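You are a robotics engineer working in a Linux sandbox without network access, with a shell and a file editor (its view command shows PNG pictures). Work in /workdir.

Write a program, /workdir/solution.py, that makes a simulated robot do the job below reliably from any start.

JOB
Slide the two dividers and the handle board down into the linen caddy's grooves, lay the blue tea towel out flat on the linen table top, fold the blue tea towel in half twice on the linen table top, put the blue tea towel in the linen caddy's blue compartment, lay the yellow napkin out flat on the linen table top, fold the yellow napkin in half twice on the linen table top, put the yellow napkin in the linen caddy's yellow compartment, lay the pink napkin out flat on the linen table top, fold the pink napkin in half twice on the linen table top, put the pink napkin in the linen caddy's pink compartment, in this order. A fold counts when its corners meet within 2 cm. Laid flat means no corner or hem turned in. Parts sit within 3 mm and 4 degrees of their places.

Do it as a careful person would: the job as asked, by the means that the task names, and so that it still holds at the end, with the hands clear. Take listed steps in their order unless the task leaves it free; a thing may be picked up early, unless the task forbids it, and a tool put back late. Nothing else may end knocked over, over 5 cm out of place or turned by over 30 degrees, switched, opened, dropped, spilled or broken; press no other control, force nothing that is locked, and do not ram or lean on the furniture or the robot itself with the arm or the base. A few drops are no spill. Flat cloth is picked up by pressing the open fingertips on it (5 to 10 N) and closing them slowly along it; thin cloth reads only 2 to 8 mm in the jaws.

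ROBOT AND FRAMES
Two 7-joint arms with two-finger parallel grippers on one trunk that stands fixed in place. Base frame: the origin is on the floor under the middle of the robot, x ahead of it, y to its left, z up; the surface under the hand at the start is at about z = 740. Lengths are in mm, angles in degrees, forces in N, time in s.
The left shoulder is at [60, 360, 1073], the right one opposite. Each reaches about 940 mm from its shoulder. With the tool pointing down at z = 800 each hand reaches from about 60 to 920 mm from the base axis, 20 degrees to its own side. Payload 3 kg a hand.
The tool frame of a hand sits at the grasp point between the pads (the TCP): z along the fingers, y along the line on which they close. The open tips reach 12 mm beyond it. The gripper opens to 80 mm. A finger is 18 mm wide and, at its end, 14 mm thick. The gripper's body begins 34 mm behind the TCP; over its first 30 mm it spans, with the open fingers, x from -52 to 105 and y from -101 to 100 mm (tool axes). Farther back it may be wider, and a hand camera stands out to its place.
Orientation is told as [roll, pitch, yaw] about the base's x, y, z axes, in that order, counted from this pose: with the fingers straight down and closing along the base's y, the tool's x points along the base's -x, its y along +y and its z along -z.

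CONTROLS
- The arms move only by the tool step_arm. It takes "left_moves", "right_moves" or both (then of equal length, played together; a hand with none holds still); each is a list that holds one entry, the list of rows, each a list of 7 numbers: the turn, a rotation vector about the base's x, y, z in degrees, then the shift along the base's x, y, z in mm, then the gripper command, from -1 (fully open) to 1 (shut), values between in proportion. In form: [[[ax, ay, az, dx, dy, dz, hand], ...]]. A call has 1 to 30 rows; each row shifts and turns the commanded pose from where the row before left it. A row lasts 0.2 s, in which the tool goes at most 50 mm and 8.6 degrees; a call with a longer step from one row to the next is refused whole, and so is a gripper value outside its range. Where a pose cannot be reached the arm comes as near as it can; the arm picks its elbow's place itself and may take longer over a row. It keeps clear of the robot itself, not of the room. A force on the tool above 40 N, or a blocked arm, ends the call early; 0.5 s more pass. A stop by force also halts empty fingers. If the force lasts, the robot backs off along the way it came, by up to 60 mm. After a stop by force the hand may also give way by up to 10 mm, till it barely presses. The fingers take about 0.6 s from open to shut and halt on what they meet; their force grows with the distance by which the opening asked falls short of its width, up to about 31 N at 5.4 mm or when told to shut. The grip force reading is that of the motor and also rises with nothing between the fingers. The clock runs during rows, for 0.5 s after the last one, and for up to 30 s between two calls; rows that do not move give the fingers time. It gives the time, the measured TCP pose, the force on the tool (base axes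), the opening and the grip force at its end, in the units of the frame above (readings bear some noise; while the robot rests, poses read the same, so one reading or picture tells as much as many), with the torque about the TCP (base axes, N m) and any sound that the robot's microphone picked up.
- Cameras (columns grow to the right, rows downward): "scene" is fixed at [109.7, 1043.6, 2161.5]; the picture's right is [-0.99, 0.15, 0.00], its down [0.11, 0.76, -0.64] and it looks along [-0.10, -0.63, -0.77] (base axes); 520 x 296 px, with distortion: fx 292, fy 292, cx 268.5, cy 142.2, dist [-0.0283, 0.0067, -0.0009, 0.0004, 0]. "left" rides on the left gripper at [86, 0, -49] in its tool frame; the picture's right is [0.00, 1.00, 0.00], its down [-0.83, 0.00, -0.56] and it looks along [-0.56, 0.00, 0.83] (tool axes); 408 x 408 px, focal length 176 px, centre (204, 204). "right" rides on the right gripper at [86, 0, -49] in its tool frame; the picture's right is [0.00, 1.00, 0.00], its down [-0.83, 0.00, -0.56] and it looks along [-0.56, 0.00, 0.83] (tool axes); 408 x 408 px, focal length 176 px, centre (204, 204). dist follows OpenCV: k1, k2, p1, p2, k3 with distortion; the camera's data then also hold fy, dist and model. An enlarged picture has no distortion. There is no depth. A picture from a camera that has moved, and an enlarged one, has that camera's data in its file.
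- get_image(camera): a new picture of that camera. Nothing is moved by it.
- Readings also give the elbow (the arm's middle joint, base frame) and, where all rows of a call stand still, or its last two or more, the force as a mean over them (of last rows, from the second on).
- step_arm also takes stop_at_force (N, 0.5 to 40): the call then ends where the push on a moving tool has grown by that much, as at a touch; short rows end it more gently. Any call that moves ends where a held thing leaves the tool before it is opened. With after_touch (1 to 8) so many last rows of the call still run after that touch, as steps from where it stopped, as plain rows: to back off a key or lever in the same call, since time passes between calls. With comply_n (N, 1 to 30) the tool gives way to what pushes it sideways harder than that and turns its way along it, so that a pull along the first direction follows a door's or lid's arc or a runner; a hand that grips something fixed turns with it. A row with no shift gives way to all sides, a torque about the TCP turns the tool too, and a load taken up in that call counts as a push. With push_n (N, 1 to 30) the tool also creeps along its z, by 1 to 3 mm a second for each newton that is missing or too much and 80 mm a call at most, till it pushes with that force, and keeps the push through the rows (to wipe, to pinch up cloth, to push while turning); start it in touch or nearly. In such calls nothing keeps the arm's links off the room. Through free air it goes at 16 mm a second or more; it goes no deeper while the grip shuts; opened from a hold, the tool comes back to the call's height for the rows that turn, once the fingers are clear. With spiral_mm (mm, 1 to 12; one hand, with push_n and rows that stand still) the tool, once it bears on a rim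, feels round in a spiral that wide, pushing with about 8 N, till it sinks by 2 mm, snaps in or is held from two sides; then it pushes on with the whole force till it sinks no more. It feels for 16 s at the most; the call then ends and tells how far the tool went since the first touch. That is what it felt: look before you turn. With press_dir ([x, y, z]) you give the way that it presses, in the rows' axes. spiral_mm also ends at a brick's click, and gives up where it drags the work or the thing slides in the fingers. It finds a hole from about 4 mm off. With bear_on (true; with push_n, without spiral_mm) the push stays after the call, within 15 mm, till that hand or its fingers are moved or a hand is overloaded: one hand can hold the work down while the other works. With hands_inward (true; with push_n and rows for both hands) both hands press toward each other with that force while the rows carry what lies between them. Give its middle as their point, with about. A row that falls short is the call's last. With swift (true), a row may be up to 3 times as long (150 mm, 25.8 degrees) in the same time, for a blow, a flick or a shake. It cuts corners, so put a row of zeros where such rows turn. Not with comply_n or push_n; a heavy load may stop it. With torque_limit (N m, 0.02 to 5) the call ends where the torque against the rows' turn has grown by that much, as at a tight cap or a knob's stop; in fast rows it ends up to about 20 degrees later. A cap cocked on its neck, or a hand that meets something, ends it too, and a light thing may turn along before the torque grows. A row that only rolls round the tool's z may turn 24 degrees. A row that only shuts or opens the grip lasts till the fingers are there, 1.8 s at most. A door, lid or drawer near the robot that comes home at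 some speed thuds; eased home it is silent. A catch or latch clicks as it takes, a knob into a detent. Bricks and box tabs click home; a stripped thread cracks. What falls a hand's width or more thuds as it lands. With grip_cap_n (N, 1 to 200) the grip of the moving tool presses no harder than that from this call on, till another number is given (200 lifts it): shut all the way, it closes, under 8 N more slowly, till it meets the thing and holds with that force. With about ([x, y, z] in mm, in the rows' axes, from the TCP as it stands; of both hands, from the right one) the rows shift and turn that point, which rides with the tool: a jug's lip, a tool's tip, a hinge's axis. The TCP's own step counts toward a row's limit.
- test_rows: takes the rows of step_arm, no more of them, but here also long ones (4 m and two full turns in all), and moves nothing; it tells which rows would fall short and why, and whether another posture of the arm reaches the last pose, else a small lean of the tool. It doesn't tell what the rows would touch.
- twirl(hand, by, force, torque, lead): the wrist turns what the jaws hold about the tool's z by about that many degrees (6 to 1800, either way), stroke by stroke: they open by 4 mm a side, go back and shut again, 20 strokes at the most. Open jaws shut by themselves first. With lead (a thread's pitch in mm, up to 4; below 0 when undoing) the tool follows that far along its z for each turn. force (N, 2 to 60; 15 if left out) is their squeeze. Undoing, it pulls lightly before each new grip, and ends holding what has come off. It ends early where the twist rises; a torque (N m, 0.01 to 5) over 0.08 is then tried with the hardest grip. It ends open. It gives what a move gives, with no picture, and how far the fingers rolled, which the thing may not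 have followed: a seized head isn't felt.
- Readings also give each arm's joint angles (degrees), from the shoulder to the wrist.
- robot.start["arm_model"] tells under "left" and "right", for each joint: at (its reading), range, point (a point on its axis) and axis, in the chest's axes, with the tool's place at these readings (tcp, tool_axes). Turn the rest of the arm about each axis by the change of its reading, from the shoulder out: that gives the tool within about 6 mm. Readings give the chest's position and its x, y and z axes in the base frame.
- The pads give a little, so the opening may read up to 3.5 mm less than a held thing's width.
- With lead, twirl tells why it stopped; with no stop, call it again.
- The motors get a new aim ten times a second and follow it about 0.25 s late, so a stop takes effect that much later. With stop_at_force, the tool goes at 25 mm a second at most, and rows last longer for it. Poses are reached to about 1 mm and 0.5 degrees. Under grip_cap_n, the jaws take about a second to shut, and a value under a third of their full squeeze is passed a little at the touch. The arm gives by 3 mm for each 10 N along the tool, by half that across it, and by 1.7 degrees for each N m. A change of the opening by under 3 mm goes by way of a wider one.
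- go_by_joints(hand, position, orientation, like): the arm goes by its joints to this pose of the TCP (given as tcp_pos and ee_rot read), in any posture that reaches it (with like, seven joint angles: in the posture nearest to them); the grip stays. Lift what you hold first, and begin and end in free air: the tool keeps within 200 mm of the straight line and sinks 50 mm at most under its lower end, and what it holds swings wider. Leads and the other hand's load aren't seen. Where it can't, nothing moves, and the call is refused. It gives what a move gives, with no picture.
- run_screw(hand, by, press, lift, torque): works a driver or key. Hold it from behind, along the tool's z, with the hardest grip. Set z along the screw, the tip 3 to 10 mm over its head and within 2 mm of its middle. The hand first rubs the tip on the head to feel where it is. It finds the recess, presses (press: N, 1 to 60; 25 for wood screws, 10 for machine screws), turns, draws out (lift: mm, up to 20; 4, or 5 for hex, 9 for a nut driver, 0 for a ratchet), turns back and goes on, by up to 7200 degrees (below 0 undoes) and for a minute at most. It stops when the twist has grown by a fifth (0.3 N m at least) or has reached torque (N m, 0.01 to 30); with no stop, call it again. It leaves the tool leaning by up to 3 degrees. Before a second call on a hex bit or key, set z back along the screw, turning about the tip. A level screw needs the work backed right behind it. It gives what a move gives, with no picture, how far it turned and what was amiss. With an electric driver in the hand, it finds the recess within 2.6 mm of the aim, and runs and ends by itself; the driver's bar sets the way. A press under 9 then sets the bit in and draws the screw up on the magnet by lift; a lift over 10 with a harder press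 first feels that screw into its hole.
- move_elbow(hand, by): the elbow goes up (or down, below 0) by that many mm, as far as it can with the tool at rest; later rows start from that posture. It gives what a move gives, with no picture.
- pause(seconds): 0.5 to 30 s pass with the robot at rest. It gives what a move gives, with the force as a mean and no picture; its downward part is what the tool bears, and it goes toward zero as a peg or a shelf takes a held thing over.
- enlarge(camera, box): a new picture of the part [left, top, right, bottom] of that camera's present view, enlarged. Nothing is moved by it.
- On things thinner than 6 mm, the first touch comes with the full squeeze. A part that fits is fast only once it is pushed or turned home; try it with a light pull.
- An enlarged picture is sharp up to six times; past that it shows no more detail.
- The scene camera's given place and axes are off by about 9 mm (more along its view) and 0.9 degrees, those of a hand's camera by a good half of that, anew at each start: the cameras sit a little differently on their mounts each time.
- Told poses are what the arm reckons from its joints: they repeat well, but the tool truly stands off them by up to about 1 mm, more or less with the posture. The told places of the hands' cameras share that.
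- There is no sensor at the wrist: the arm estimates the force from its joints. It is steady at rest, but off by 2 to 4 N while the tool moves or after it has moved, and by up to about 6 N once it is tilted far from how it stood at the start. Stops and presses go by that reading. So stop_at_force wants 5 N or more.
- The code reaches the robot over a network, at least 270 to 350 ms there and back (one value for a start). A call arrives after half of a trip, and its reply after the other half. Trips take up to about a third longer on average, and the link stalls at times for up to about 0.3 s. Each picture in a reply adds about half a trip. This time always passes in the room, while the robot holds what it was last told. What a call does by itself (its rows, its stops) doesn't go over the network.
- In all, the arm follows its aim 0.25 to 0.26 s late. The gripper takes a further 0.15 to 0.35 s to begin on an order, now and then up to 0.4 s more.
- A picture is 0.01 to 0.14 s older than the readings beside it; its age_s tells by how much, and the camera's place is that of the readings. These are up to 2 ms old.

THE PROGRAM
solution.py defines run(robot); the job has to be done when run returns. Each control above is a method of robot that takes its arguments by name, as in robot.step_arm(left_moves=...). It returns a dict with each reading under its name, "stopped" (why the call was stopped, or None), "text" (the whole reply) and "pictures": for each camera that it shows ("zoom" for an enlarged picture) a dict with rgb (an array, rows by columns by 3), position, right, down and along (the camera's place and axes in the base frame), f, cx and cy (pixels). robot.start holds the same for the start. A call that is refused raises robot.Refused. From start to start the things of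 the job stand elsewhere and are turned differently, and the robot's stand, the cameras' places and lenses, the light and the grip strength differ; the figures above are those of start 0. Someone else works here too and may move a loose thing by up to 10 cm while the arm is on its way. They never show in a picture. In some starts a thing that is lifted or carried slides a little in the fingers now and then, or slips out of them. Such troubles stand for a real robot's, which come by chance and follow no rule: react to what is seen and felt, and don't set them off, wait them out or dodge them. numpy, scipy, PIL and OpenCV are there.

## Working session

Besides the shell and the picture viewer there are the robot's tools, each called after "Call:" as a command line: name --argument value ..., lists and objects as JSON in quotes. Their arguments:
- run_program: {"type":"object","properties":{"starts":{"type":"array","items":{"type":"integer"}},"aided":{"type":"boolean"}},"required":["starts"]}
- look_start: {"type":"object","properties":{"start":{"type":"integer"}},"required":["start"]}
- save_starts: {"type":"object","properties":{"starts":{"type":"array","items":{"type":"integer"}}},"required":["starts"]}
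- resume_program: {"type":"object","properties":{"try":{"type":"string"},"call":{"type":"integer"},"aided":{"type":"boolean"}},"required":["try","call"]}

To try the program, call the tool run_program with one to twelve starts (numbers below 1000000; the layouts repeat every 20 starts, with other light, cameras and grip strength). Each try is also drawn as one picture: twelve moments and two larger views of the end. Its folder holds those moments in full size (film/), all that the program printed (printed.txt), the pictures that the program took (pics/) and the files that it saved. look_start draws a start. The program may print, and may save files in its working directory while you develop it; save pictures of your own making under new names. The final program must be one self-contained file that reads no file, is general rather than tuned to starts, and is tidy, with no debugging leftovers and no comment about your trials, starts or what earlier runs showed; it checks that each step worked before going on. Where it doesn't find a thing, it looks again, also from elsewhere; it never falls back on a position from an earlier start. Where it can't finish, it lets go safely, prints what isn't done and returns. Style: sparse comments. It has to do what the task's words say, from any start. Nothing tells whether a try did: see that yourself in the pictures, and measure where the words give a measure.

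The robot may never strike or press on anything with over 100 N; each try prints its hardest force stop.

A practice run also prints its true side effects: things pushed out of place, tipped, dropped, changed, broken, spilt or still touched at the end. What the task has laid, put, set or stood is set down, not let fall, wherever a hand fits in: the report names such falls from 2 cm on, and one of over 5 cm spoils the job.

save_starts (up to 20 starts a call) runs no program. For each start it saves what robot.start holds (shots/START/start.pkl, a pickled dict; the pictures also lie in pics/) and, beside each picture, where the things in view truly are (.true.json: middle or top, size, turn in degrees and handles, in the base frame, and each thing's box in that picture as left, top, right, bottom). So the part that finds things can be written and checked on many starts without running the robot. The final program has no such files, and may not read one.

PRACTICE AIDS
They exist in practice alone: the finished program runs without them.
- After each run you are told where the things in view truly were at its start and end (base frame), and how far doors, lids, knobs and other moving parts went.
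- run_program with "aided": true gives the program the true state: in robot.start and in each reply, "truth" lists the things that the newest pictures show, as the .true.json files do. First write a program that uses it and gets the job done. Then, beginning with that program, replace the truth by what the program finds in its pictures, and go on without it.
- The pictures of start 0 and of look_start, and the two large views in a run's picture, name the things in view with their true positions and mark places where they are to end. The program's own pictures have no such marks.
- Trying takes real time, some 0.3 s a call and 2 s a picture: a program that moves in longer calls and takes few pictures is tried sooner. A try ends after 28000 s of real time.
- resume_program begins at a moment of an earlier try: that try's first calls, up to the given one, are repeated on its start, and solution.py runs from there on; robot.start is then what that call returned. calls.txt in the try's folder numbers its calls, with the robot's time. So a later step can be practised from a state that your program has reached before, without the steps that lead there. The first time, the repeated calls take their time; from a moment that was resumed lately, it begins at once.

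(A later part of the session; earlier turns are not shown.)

Call:
run_program --starts '[40,41,42,43,44,45,46,47,48,49]' --aided true

```text
start 40: the program ran to its end; ended at 659 s after 275 calls; force stops 8, the hardest at 40 N; side effects: none; picture: runs/016_start40/film.png
truly, at the start (base frame, mm): caddy handle board middle [809.0, -18.0, 780.0], turned -91.0 degrees; white divider middle [733.0, -17.0, 765.0], turned -91.0 degrees; white divider middle [771.0, -17.0, 765.0], turned -91.0 degrees; blue tea towel middle [599.0, 7.0, 757.0], its own corners [[565.0, 61.0, 741.0], [482.0, -31.0, 741.0], [678.0, -35.0, 741.0], [622.0, 133.0, 741.0]], 40% lying open; linen table top top [724.0, -11.0, 740.0], turned -90.0 degrees; linen caddy's blue compartment top [676.0, -395.0, 748.0], turned -90.0 degrees; yellow napkin middle [493.0, 292.0, 757.0], its own corners [[410.0, 374.0, 744.0], [403.0, 260.0, 741.0], [506.0, 206.0, 741.0], [608.0, 329.0, 744.0]], 34% lying open; linen caddy's yellow compartment top [510.0, -395.0, 748.0], turned -90.0 degrees; pink napkin middle [718.0, 392.0, 756.0], its own corners [[726.0, 502.0, 741.0], [744.0, 440.0, 741.0], [769.0, 369.0, 751.0], [646.0, 418.0, 741.0]], 29% lying open; linen caddy's pink compartment top [842.0, -395.0, 748.0], turned -90.0 degrees; linen caddy middle [676.0, -395.0, 779.0], turned -90.0 degrees; slotted holder middle [771.0, -17.0, 748.0], turned -91.0 degrees
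truly, at the end (base frame, mm): caddy handle board middle [809.0, -18.0, 780.0], turned -91.0 degrees; white divider middle [733.0, -17.0, 765.0], turned -91.0 degrees; white divider middle [771.0, -17.0, 765.0], turned -91.0 degrees; blue tea towel middle [504.0, -158.0, 758.0], its own corners [[510.0, -56.0, 753.0], [504.0, -255.0, 773.0], [487.0, -112.0, 761.0], [481.0, -41.0, 741.0]], 30% lying open; linen table top top [724.0, -11.0, 740.0], turned -90.0 degrees; linen caddy's blue compartment top [676.0, -396.0, 748.0], turned -90.0 degrees; yellow napkin middle [493.0, 292.0, 757.0], its own corners [[410.0, 374.0, 744.0], [403.0, 260.0, 741.0], [506.0, 206.0, 741.0], [608.0, 329.0, 744.0]], 34% lying open; linen caddy's yellow compartment top [510.0, -396.0, 748.0], turned -90.0 degrees; pink napkin middle [718.0, 392.0, 756.0], its own corners [[726.0, 502.0, 741.0], [744.0, 440.0, 741.0], [769.0, 369.0, 751.0], [646.0, 418.0, 741.0]], 29% lying open; linen caddy's pink compartment top [842.0, -395.0, 748.0], turned -90.0 degrees; linen caddy middle [676.0, -396.0, 779.0], turned -90.0 degrees; slotted holder middle [771.0, -17.0, 748.0], turned -91.0 degrees

start 41: the program ran to its end; ended at 709 s after 278 calls; force stops 2, the hardest at 40 N; side effects: none; picture: runs/016_start41/film.png
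truly, at the start (base frame, mm): caddy handle board middle [721.0, -40.0, 780.0], turned -78.0 degrees; white divider middle [646.0, -56.0, 765.0], turned -78.0 degrees; white divider middle [684.0, -48.0, 765.0], turned -78.0 degrees; blue tea towel middle [499.0, 57.0, 756.0], its own corners [[465.0, 111.0, 741.0], [382.0, 19.0, 741.0], [577.0, 15.0, 741.0], [522.0, 183.0, 741.0]], 40% lying open; linen table top top [624.0, 39.0, 740.0], turned -90.0 degrees; linen caddy's blue compartment top [576.0, -345.0, 748.0], turned -90.0 degrees; yellow napkin middle [414.0, 425.0, 755.0], its own corners [[342.0, 514.0, 741.0], [320.0, 363.0, 741.0], [446.0, 358.0, 744.0], [522.0, 471.0, 743.0]], 36% lying open; linen caddy's yellow compartment top [410.0, -345.0, 748.0], turned -90.0 degrees; pink napkin middle [687.0, 335.0, 755.0], its own corners [[675.0, 449.0, 741.0], [702.0, 384.0, 741.0], [739.0, 240.0, 741.0], [637.0, 362.0, 741.0]], 31% lying open; linen caddy's pink compartment top [742.0, -345.0, 748.0], turned -90.0 degrees; slotted holder middle [684.0, -48.0, 748.0], turned -78.0 degrees; linen caddy middle [576.0, -345.0, 779.0], turned -90.0 degrees
truly, at the end (base frame, mm): caddy handle board middle [721.0, -40.0, 780.0], turned -78.0 degrees; white divider middle [649.0, -56.0, 765.0], turned -78.0 degrees; white divider middle [684.0, -48.0, 765.0], turned -78.0 degrees; blue tea towel middle [739.0, -348.0, 783.0], its own corners [[721.0, -351.0, 749.0], [668.0, -349.0, 749.0], [713.0, -363.0, 759.0], [769.0, -346.0, 751.0]], 18% lying open; linen table top top [624.0, 39.0, 740.0], turned -90.0 degrees; linen caddy's blue compartment top [574.0, -348.0, 748.0], turned -89.0 degrees; yellow napkin middle [410.0, -118.0, 754.0], its own corners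 [[443.0, -222.0, 749.0], [448.0, -139.0, 748.0], [464.0, -139.0, 741.0], [409.0, 12.0, 741.0]], 29% lying open; linen caddy's yellow compartment top [408.0, -350.0, 748.0], turned -89.0 degrees; pink napkin middle [687.0, 335.0, 755.0], its own corners [[675.0, 449.0, 741.0], [702.0, 384.0, 741.0], [739.0, 240.0, 741.0], [637.0, 362.0, 741.0]], 31% lying open; linen caddy middle [574.0, -348.0, 779.0], turned -89.0 degrees; slotted holder middle [684.0, -48.0, 748.0], turned -78.0 degrees

start 42: the program ran to its end; ended at 419 s after 169 calls; force stops 0; side effects: none; picture: runs/016_start42/film.png
truly, at the start (base frame, mm): caddy handle board middle [761.0, -163.0, 780.0], turned -87.0 degrees; white divider middle [685.0, -167.0, 765.0], turned -87.0 degrees; white divider middle [723.0, -165.0, 765.0], turned -87.0 degrees; blue tea towel middle [550.0, -43.0, 756.0], its own corners [[515.0, 11.0, 741.0], [432.0, -81.0, 741.0], [628.0, -85.0, 741.0], [572.0, 83.0, 741.0]], 40% lying open; linen table top top [674.0, -61.0, 740.0], turned -90.0 degrees; linen caddy's blue compartment top [626.0, -445.0, 748.0], turned -90.0 degrees; yellow napkin middle [472.0, 366.0, 758.0], its own corners [[394.0, 448.0, 756.0], [367.0, 343.0, 741.0], [467.0, 282.0, 742.0], [596.0, 399.0, 744.0]], 34% lying open; linen caddy's yellow compartment top [460.0, -445.0, 748.0], turned -90.0 degrees; pink napkin middle [706.0, 339.0, 756.0], its own corners [[730.0, 448.0, 741.0], [712.0, 367.0, 742.0], [751.0, 246.0, 742.0], [647.0, 366.0, 741.0]], 29% lying open; linen caddy's pink compartment top [792.0, -445.0, 748.0], turned -90.0 degrees; slotted holder middle [723.0, -165.0, 748.0], turned -87.0 degrees; linen caddy middle [626.0, -445.0, 779.0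], turned -90.0 degrees
truly, at the end (base frame, mm): caddy handle board middle [761.0, -163.0, 780.0], turned -87.0 degrees; white divider middle [685.0, -167.0, 765.0], turned -87.0 degrees; white divider middle [723.0, -165.0, 765.0], turned -87.0 degrees; blue tea towel middle [505.0, -427.0, 778.0], its own corners [[484.0, -473.0, 749.0], [553.0, -456.0, 749.0], [620.0, -430.0, 749.0], [557.0, -403.0, 749.0]], 23% lying open; linen table top top [674.0, -61.0, 740.0], turned -90.0 degrees; linen caddy's blue compartment top [626.0, -445.0, 748.0], turned -90.0 degrees; yellow napkin middle [472.0, 366.0, 758.0], its own corners [[394.0, 448.0, 756.0], [367.0, 343.0, 741.0], [467.0, 282.0, 742.0], [596.0, 399.0, 744.0]], 34% lying open; linen caddy's yellow compartment top [460.0, -445.0, 748.0], turned -90.0 degrees; pink napkin middle [792.0, -447.0, 752.0], its own corners [[739.0, -400.0, 759.0], [739.0, -414.0, 753.0], [727.0, -383.0, 749.0], [736.0, -369.0, 756.0]], 30% lying open; linen caddy's pink compartment top [792.0, -445.0, 748.0], turned -90.0 degrees; linen caddy middle [626.0, -445.0, 779.0], turned -90.0 degrees; slotted holder middle [723.0, -165.0, 748.0], turned -87.0 degrees; caddy leaflet middle [927.0, -22.0, 873.0], turned -90.0 degrees

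start 43: the program ran to its end; ended at 728 s after 302 calls; force stops 6, the hardest at 47 N; side effects: none; picture: runs/016_start43/film.png
truly, at the start (base frame, mm): caddy handle board middle [770.0, -61.0, 780.0], turned -94.0 degrees; white divider middle [694.0, -56.0, 765.0], turned -94.0 degrees; white divider middle [732.0, -58.0, 765.0], turned -94.0 degrees; blue tea towel middle [550.0, 7.0, 756.0], its own corners [[515.0, 61.0, 741.0], [432.0, -31.0, 741.0], [628.0, -35.0, 741.0], [572.0, 133.0, 741.0]], 41% lying open; linen table top top [674.0, -11.0, 740.0], turned -90.0 degrees; linen caddy's blue compartment top [626.0, -395.0, 748.0], turned -90.0 degrees; yellow napkin middle [450.0, 342.0, 759.0], its own corners [[358.0, 393.0, 742.0], [382.0, 285.0, 741.0], [484.0, 239.0, 741.0], [574.0, 393.0, 742.0]], 36% lying open; linen caddy's yellow compartment top [460.0, -395.0, 748.0], turned -90.0 degrees; pink napkin middle [726.0, 360.0, 756.0], its own corners [[712.0, 459.0, 741.0], [735.0, 400.0, 741.0], [736.0, 332.0, 780.0], [658.0, 409.0, 741.0]], 30% lying open; linen caddy's pink compartment top [792.0, -395.0, 748.0], turned -90.0 degrees; slotted holder middle [732.0, -58.0, 748.0], turned -94.0 degrees; linen caddy middle [626.0, -395.0, 779.0], turned -90.0 degrees
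truly, at the end (base frame, mm): caddy handle board middle [770.0, -61.0, 780.0], turned -94.0 degrees; white divider middle [694.0, -56.0, 765.0], turned -94.0 degrees; white divider middle [732.0, -58.0, 765.0], turned -94.0 degrees; blue tea towel middle [468.0, -194.0, 756.0], its own corners [[448.0, -202.0, 773.0], [480.0, -47.0, 748.0], [493.0, -100.0, 741.0], [439.0, -261.0, 762.0]], 28% lying open; linen table top top [674.0, -11.0, 740.0], turned -90.0 degrees; linen caddy's blue compartment top [633.0, -417.0, 748.0], turned -86.0 degrees; yellow napkin middle [450.0, 342.0, 759.0], its own corners [[358.0, 393.0, 742.0], [382.0, 285.0, 741.0], [484.0, 239.0, 741.0], [574.0, 393.0, 742.0]], 36% lying open; linen caddy's yellow compartment top [467.0, -428.0, 748.0], turned -86.0 degrees; pink napkin middle [726.0, 360.0, 756.0], its own corners [[712.0, 459.0, 741.0], [735.0, 400.0, 741.0], [736.0, 332.0, 780.0], [658.0, 409.0, 741.0]], 30% lying open; linen caddy's pink compartment top [799.0, -407.0, 748.0], turned -86.0 degrees; linen caddy middle [633.0, -417.0, 779.0], turned -86.0 degrees; slotted holder middle [732.0, -58.0, 748.0], turned -94.0 degrees

start 44: the program ran to its end; ended at 651 s after 272 calls; force stops 0; side effects: none; picture: runs/016_start44/film.png
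truly, at the start (base frame, mm): caddy handle board middle [771.0, -183.0, 780.0], turned -86.0 degrees; white divider middle [695.0, -188.0, 765.0], turned -86.0 degrees; white divider middle [733.0, -186.0, 765.0], turned -86.0 degrees; blue tea towel middle [550.0, -93.0, 756.0], its own corners [[515.0, -39.0, 741.0], [432.0, -131.0, 741.0], [628.0, -135.0, 741.0], [572.0, 33.0, 741.0]], 41% lying open; linen table top top [674.0, -111.0, 740.0], turned -90.0 degrees; linen caddy's blue compartment top [626.0, -495.0, 748.0], turned -90.0 degrees; yellow napkin middle [477.0, 221.0, 757.0], its own corners [[418.0, 308.0, 741.0], [379.0, 180.0, 741.0], [504.0, 148.0, 741.0], [598.0, 246.0, 741.0]], 31% lying open; linen caddy's yellow compartment top [460.0, -495.0, 748.0], turned -90.0 degrees; pink napkin middle [741.0, 259.0, 757.0], its own corners [[762.0, 385.0, 769.0], [744.0, 314.0, 741.0], [786.0, 149.0, 741.0], [654.0, 245.0, 741.0]], 32% lying open; linen caddy's pink compartment top [792.0, -495.0, 748.0], turned -90.0 degrees; linen caddy middle [626.0, -495.0, 779.0], turned -90.0 degrees; slotted holder middle [733.0, -186.0, 748.0], turned -86.0 degrees; caddy leaflet middle [919.0, -52.0, 873.0], turned -91.0 degrees
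truly, at the end (base frame, mm): caddy handle board middle [771.0, -183.0, 780.0], turned -86.0 degrees; white divider middle [695.0, -188.0, 765.0], turned -86.0 degrees; white divider middle [733.0, -186.0, 765.0], turned -86.0 degrees; blue tea towel middle [782.0, -505.0, 786.0], its own corners [[744.0, -466.0, 749.0], [719.0, -490.0, 750.0], [762.0, -520.0, 749.0], [853.0, -516.0, 749.0]], 17% lying open; linen table top top [674.0, -111.0, 740.0], turned -90.0 degrees; linen caddy's blue compartment top [626.0, -495.0, 748.0], turned -90.0 degrees; yellow napkin middle [459.0, -174.0, 753.0], its own corners [[437.0, -212.0, 741.0], [476.0, -267.0, 762.0], [455.0, -94.0, 759.0], [381.0, -64.0, 748.0]], 34% lying open; linen caddy's yellow compartment top [460.0, -495.0, 748.0], turned -90.0 degrees; pink napkin middle [741.0, 259.0, 757.0], its own corners [[762.0, 385.0, 769.0], [744.0, 314.0, 741.0], [786.0, 149.0, 741.0], [654.0, 245.0, 741.0]], 32% lying open; slotted holder middle [733.0, -186.0, 748.0], turned -86.0 degrees; linen caddy middle [626.0, -495.0, 779.0], turned -90.0 degrees

start 45: the program ran to its end; ended at 261 s after 106 calls; force stops 0; side effects: none; picture: runs/016_start45/film.png
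truly, at the start (base frame, mm): caddy handle board middle [824.0, -4.0, 780.0], turned -82.0 degrees; white divider middle [749.0, -14.0, 765.0], turned -82.0 degrees; white divider middle [786.0, -9.0, 765.0], turned -82.0 degrees; blue tea towel middle [600.0, 107.0, 756.0], its own corners [[565.0, 161.0, 741.0], [482.0, 69.0, 741.0], [678.0, 65.0, 741.0], [622.0, 233.0, 741.0]], 41% lying open; linen table top top [724.0, 89.0, 740.0], turned -90.0 degrees; linen caddy's blue compartment top [676.0, -295.0, 748.0], turned -90.0 degrees; yellow napkin middle [511.0, 472.0, 757.0], its own corners [[441.0, 556.0, 744.0], [425.0, 431.0, 741.0], [553.0, 402.0, 741.0], [628.0, 495.0, 741.0]], 29% lying open; linen caddy's yellow compartment top [510.0, -295.0, 748.0], turned -90.0 degrees; pink napkin middle [764.0, 453.0, 756.0], its own corners [[762.0, 580.0, 741.0], [782.0, 491.0, 741.0], [805.0, 321.0, 741.0], [705.0, 458.0, 744.0]], 39% lying open; linen caddy's pink compartment top [842.0, -295.0, 748.0], turned -90.0 degrees; linen caddy middle [676.0, -295.0, 779.0], turned -90.0 degrees; slotted holder middle [786.0, -9.0, 748.0], turned -82.0 degrees
truly, at the end (base frame, mm): caddy handle board middle [824.0, -4.0, 780.0], turned -82.0 degrees; white divider middle [749.0, -14.0, 765.0], turned -82.0 degrees; white divider middle [786.0, -9.0, 765.0], turned -82.0 degrees; blue tea towel middle [671.0, -298.0, 783.0], its own corners [[655.0, -285.0, 749.0], [606.0, -327.0, 749.0], [674.0, -299.0, 749.0], [718.0, -308.0, 750.0]], 14% lying open; linen table top top [724.0, 89.0, 740.0], turned -90.0 degrees; yellow napkin middle [511.0, 472.0, 757.0], its own corners [[441.0, 556.0, 744.0], [425.0, 431.0, 741.0], [553.0, 402.0, 741.0], [628.0, 495.0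, 741.0]], 29% lying open; linen caddy's yellow compartment top [510.0, -295.0, 748.0], turned -90.0 degrees; pink napkin middle [496.0, 0.0, 741.0], its own corners [[441.0, 129.0, 741.0], [435.0, -124.0, 741.0], [434.0, -128.0, 741.0], [438.0, 126.0, 741.0]], 53% lying open; linen caddy's pink compartment top [842.0, -295.0, 748.0], turned -90.0 degrees

start 46: the program ran to its end; ended at 518 s after 251 calls; force stops 16, the hardest at 104 N; side effects: none; picture: runs/016_start46/film.png
truly, at the start (base frame, mm): caddy handle board middle [770.0, -196.0, 780.0], turned -98.0 degrees; white divider middle [695.0, -185.0, 765.0], turned -98.0 degrees; white divider middle [732.0, -190.0, 765.0], turned -98.0 degrees; blue tea towel middle [550.0, -94.0, 756.0], its own corners [[515.0, -39.0, 741.0], [432.0, -131.0, 741.0], [628.0, -136.0, 741.0], [572.0, 33.0, 741.0]], 41% lying open; linen table top top [674.0, -111.0, 740.0], turned -90.0 degrees; linen caddy's blue compartment top [626.0, -495.0, 748.0], turned -90.0 degrees; yellow napkin middle [457.0, 201.0, 758.0], its own corners [[363.0, 270.0, 763.0], [369.0, 144.0, 741.0], [491.0, 135.0, 744.0], [544.0, 285.0, 742.0]], 34% lying open; linen caddy's yellow compartment top [460.0, -495.0, 748.0], turned -90.0 degrees; pink napkin middle [725.0, 250.0, 757.0], its own corners [[764.0, 358.0, 743.0], [742.0, 293.0, 741.0], [707.0, 106.0, 741.0], [652.0, 273.0, 741.0]], 33% lying open; linen caddy's pink compartment top [792.0, -495.0, 748.0], turned -90.0 degrees; linen caddy middle [626.0, -495.0, 779.0], turned -90.0 degrees; slotted holder middle [732.0, -190.0, 748.0], turned -98.0 degrees
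truly, at the end (base frame, mm): caddy handle board middle [770.0, -196.0, 780.0], turned -98.0 degrees; white divider middle [695.0, -185.0, 765.0], turned -98.0 degrees; white divider middle [732.0, -190.0, 765.0], turned -98.0 degrees; blue tea towel middle [495.0, -252.0, 760.0], its own corners [[478.0, -412.0, 808.0], [517.0, -173.0, 743.0], [459.0, -169.0, 741.0], [458.0, -281.0, 746.0]], 32% lying open; linen table top top [674.0, -111.0, 740.0], turned -90.0 degrees; linen caddy's blue compartment top [614.0, -494.0, 748.0], turned -89.0 degrees; yellow napkin middle [457.0, 201.0, 758.0], its own corners [[363.0, 270.0, 763.0], [369.0, 144.0, 741.0], [491.0, 135.0, 744.0], [544.0, 285.0, 742.0]], 34% lying open; linen caddy's yellow compartment top [448.0, -498.0, 748.0], turned -89.0 degrees; pink napkin middle [725.0, 250.0, 757.0], its own corners [[764.0, 358.0, 743.0], [742.0, 293.0, 741.0], [707.0, 106.0, 741.0], [652.0, 273.0, 741.0]], 33% lying open; linen caddy's pink compartment top [780.0, -490.0, 748.0], turned -89.0 degrees; linen caddy middle [614.0, -494.0, 779.0], turned -89.0 degrees; slotted holder middle [732.0, -190.0, 748.0], turned -98.0 degrees

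start 47: the program ran to its end; ended at 405 s after 197 calls; force stops 15, the hardest at 59 N; side effects: none; picture: runs/016_start47/film.png
truly, at the start (base frame, mm): caddy handle board middle [811.0, -50.0, 780.0], turned -85.0 degrees; white divider middle [736.0, -57.0, 765.0], turned -85.0 degrees; white divider middle [773.0, -53.0, 765.0], turned -85.0 degrees; blue tea towel middle [599.0, 57.0, 756.0], its own corners [[565.0, 111.0, 741.0], [482.0, 19.0, 741.0], [678.0, 15.0, 741.0], [622.0, 183.0, 741.0]], 40% lying open; linen table top top [724.0, 39.0, 740.0], turned -90.0 degrees; linen caddy's blue compartment top [676.0, -345.0, 748.0], turned -90.0 degrees; yellow napkin middle [516.0, 427.0, 759.0], its own corners [[450.0, 518.0, 753.0], [411.0, 409.0, 741.0], [511.0, 349.0, 741.0], [641.0, 468.0, 750.0]], 36% lying open; linen caddy's yellow compartment top [510.0, -345.0, 748.0], turned -90.0 degrees; pink napkin middle [745.0, 423.0, 757.0], its own corners [[734.0, 524.0, 741.0], [755.0, 470.0, 741.0], [785.0, 394.0, 751.0], [671.0, 443.0, 741.0]], 30% lying open; linen caddy's pink compartment top [842.0, -345.0, 748.0], turned -90.0 degrees; linen caddy middle [676.0, -345.0, 779.0], turned -90.0 degrees; slotted holder middle [773.0, -53.0, 748.0], turned -85.0 degrees
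truly, at the end (base frame, mm): caddy handle board middle [811.0, -50.0, 780.0], turned -85.0 degrees; white divider middle [736.0, -57.0, 765.0], turned -85.0 degrees; white divider middle [773.0, -53.0, 765.0], turned -85.0 degrees; blue tea towel middle [666.0, -353.0, 782.0], its own corners [[630.0, -313.0, 749.0], [614.0, -323.0, 749.0], [624.0, -405.0, 749.0], [714.0, -330.0, 749.0]], 17% lying open; linen table top top [724.0, 39.0, 740.0], turned -90.0 degrees; linen caddy's blue compartment top [671.0, -341.0, 748.0], turned -90.0 degrees; yellow napkin middle [529.0, -129.0, 753.0], its own corners [[494.0, -175.0, 755.0], [488.0, -104.0, 741.0], [542.0, -2.0, 742.0], [567.0, -69.0, 758.0]], 29% lying open; linen caddy's yellow compartment top [505.0, -342.0, 748.0], turned -90.0 degrees; pink napkin middle [745.0, 423.0, 757.0], its own corners [[734.0, 524.0, 741.0], [755.0, 470.0, 741.0], [785.0, 394.0, 751.0], [671.0, 443.0, 741.0]], 30% lying open; linen caddy's pink compartment top [837.0, -341.0, 748.0], turned -90.0 degrees; linen caddy middle [671.0, -341.0, 779.0], turned -90.0 degrees; slotted holder middle [773.0, -53.0, 748.0], turned -85.0 degrees

start 48: the program ran to its end; ended at 404 s after 157 calls; force stops 0; side effects: none; picture: runs/016_start48/film.png
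truly, at the start (base frame, mm): caddy handle board middle [787.0, -100.0, 780.0], turned -89.0 degrees; white divider middle [711.0, -101.0, 765.0], turned -89.0 degrees; white divider middle [749.0, -100.0, 765.0], turned -89.0 degrees; blue tea towel middle [550.0, 7.0, 756.0], its own corners [[515.0, 61.0, 741.0], [432.0, -31.0, 741.0], [628.0, -35.0, 741.0], [572.0, 133.0, 741.0]], 41% lying open; linen table top top [674.0, -11.0, 740.0], turned -90.0 degrees; linen caddy's blue compartment top [626.0, -395.0, 748.0], turned -90.0 degrees; yellow napkin middle [453.0, 332.0, 758.0], its own corners [[382.0, 415.0, 743.0], [359.0, 297.0, 741.0], [455.0, 259.0, 744.0], [570.0, 369.0, 745.0]], 34% lying open; linen caddy's yellow compartment top [460.0, -395.0, 748.0], turned -90.0 degrees; pink napkin middle [717.0, 392.0, 757.0], its own corners [[744.0, 501.0, 749.0], [724.0, 430.0, 741.0], [716.0, 244.0, 741.0], [649.0, 431.0, 741.0]], 36% lying open; linen caddy's pink compartment top [792.0, -395.0, 748.0], turned -90.0 degrees; slotted holder middle [749.0, -100.0, 748.0], turned -89.0 degrees; linen caddy middle [626.0, -395.0, 779.0], turned -90.0 degrees
truly, at the end (base frame, mm): caddy handle board middle [787.0, -100.0, 780.0], turned -89.0 degrees; white divider middle [711.0, -101.0, 765.0], turned -89.0 degrees; white divider middle [749.0, -100.0, 765.0], turned -89.0 degrees; blue tea towel middle [618.0, -399.0, 783.0], its own corners [[583.0, -411.0, 749.0], [551.0, -441.0, 749.0], [637.0, -421.0, 749.0], [674.0, -379.0, 749.0]], 15% lying open; linen table top top [674.0, -11.0, 740.0], turned -90.0 degrees; yellow napkin middle [643.0, 31.0, 746.0], its own corners [[520.0, -65.0, 742.0], [665.0, -98.0, 741.0], [654.0, 73.0, 741.0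], [583.0, 86.0, 741.0]], 49% lying open; linen caddy's yellow compartment top [460.0, -395.0, 748.0], turned -90.0 degrees; pink napkin middle [445.0, 0.0, 742.0], its own corners [[394.0, 129.0, 741.0], [384.0, -123.0, 741.0], [390.0, -128.0, 751.0], [385.0, 121.0, 747.0]], 52% lying open; linen caddy's pink compartment top [792.0, -395.0, 748.0], turned -90.0 degrees; slotted holder middle [749.0, -100.0, 748.0], turned -89.0 degrees

start 49: the program ran to its end; ended at 156 s after 68 calls; force stops 0; side effects: ln towel on the floor; picture: runs/016_start49/film.png
truly, at the start (base frame, mm): caddy handle board middle [671.0, 31.0, 780.0], turned -88.0 degrees; white divider middle [595.0, 29.0, 765.0], turned -88.0 degrees; white divider middle [633.0, 30.0, 765.0], turned -88.0 degrees; blue tea towel middle [450.0, 156.0, 756.0], its own corners [[415.0, 211.0, 741.0], [332.0, 119.0, 741.0], [528.0, 114.0, 741.0], [472.0, 283.0, 741.0]], 41% lying open; linen table top top [574.0, 139.0, 740.0], turned -90.0 degrees; linen caddy's blue compartment top [526.0, -245.0, 748.0], turned -90.0 degrees; yellow napkin middle [358.0, 530.0, 757.0], its own corners [[260.0, 586.0, 741.0], [297.0, 460.0, 741.0], [402.0, 467.0, 741.0], [465.0, 592.0, 746.0]], 32% lying open; linen caddy's yellow compartment top [360.0, -245.0, 748.0], turned -90.0 degrees; pink napkin middle [623.0, 498.0, 756.0], its own corners [[675.0, 605.0, 753.0], [643.0, 554.0, 741.0], [635.0, 372.0, 741.0], [568.0, 532.0, 741.0]], 29% lying open; linen caddy's pink compartment top [692.0, -245.0, 748.0], turned -90.0 degrees; linen caddy middle [526.0, -245.0, 779.0], turned -90.0 degrees
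truly, at the end (base frame, mm): caddy handle board middle [671.0, 31.0, 780.0], turned -88.0 degrees; white divider middle [595.0, 29.0, 765.0], turned -88.0 degrees; white divider middle [633.0, 30.0, 765.0], turned -88.0 degrees; blue tea towel middle [182.0, -34.0, 59.0], its own corners [[223.0, 145.0, 12.0], [220.0, -132.0, 83.0], [122.0, -207.0, 47.0], [168.0, 11.0, 48.0]], 27% lying open; linen table top top [574.0, 139.0, 740.0], turned -90.0 degrees; linen caddy's blue compartment top [526.0, -245.0, 748.0], turned -90.0 degrees; yellow napkin middle [358.0, 530.0, 757.0], its own corners [[260.0, 586.0, 741.0], [297.0, 460.0, 741.0], [402.0, 467.0, 741.0], [465.0, 592.0, 746.0]], 32% lying open; linen caddy's yellow compartment top [360.0, -245.0, 748.0], turned -90.0 degrees; pink napkin middle [623.0, 498.0, 756.0], its own corners [[675.0, 605.0, 753.0], [643.0, 554.0, 741.0], [635.0, 372.0, 741.0], [568.0, 532.0, 741.0]], 29% lying open; linen caddy's pink compartment top [692.0, -245.0, 748.0], turned -90.0 degrees; linen caddy middle [526.0, -245.0, 779.0], turned -90.0 degrees; slotted holder middle [633.0, 30.0, 748.0], turned -88.0 degrees
```

```bash
cd /workdir && ls && wc -l src/*.py exp/*.py
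```

```text
__pycache__
dev
exp
pics
runs
shots
solution.py
src
start0
tools
view
  150 src/a_core.py
  179 src/b_view.py
  281 src/d_cloth.py
  169 exp/base.py
   52 exp/dbg.py
   26 exp/e1.py
   18 exp/e10.py
   21 exp/e11.py
   31 exp/e2.py
   14 exp/e3.py
   44 exp/e4.py
   49 exp/e5.py
   15 exp/e6.py
   27 exp/e7.py
   38 exp/e8.py
   12 exp/e9.py
  116 exp/f1.py
   66 exp/f2.py
   10 exp/t1.py
 1318 total
```

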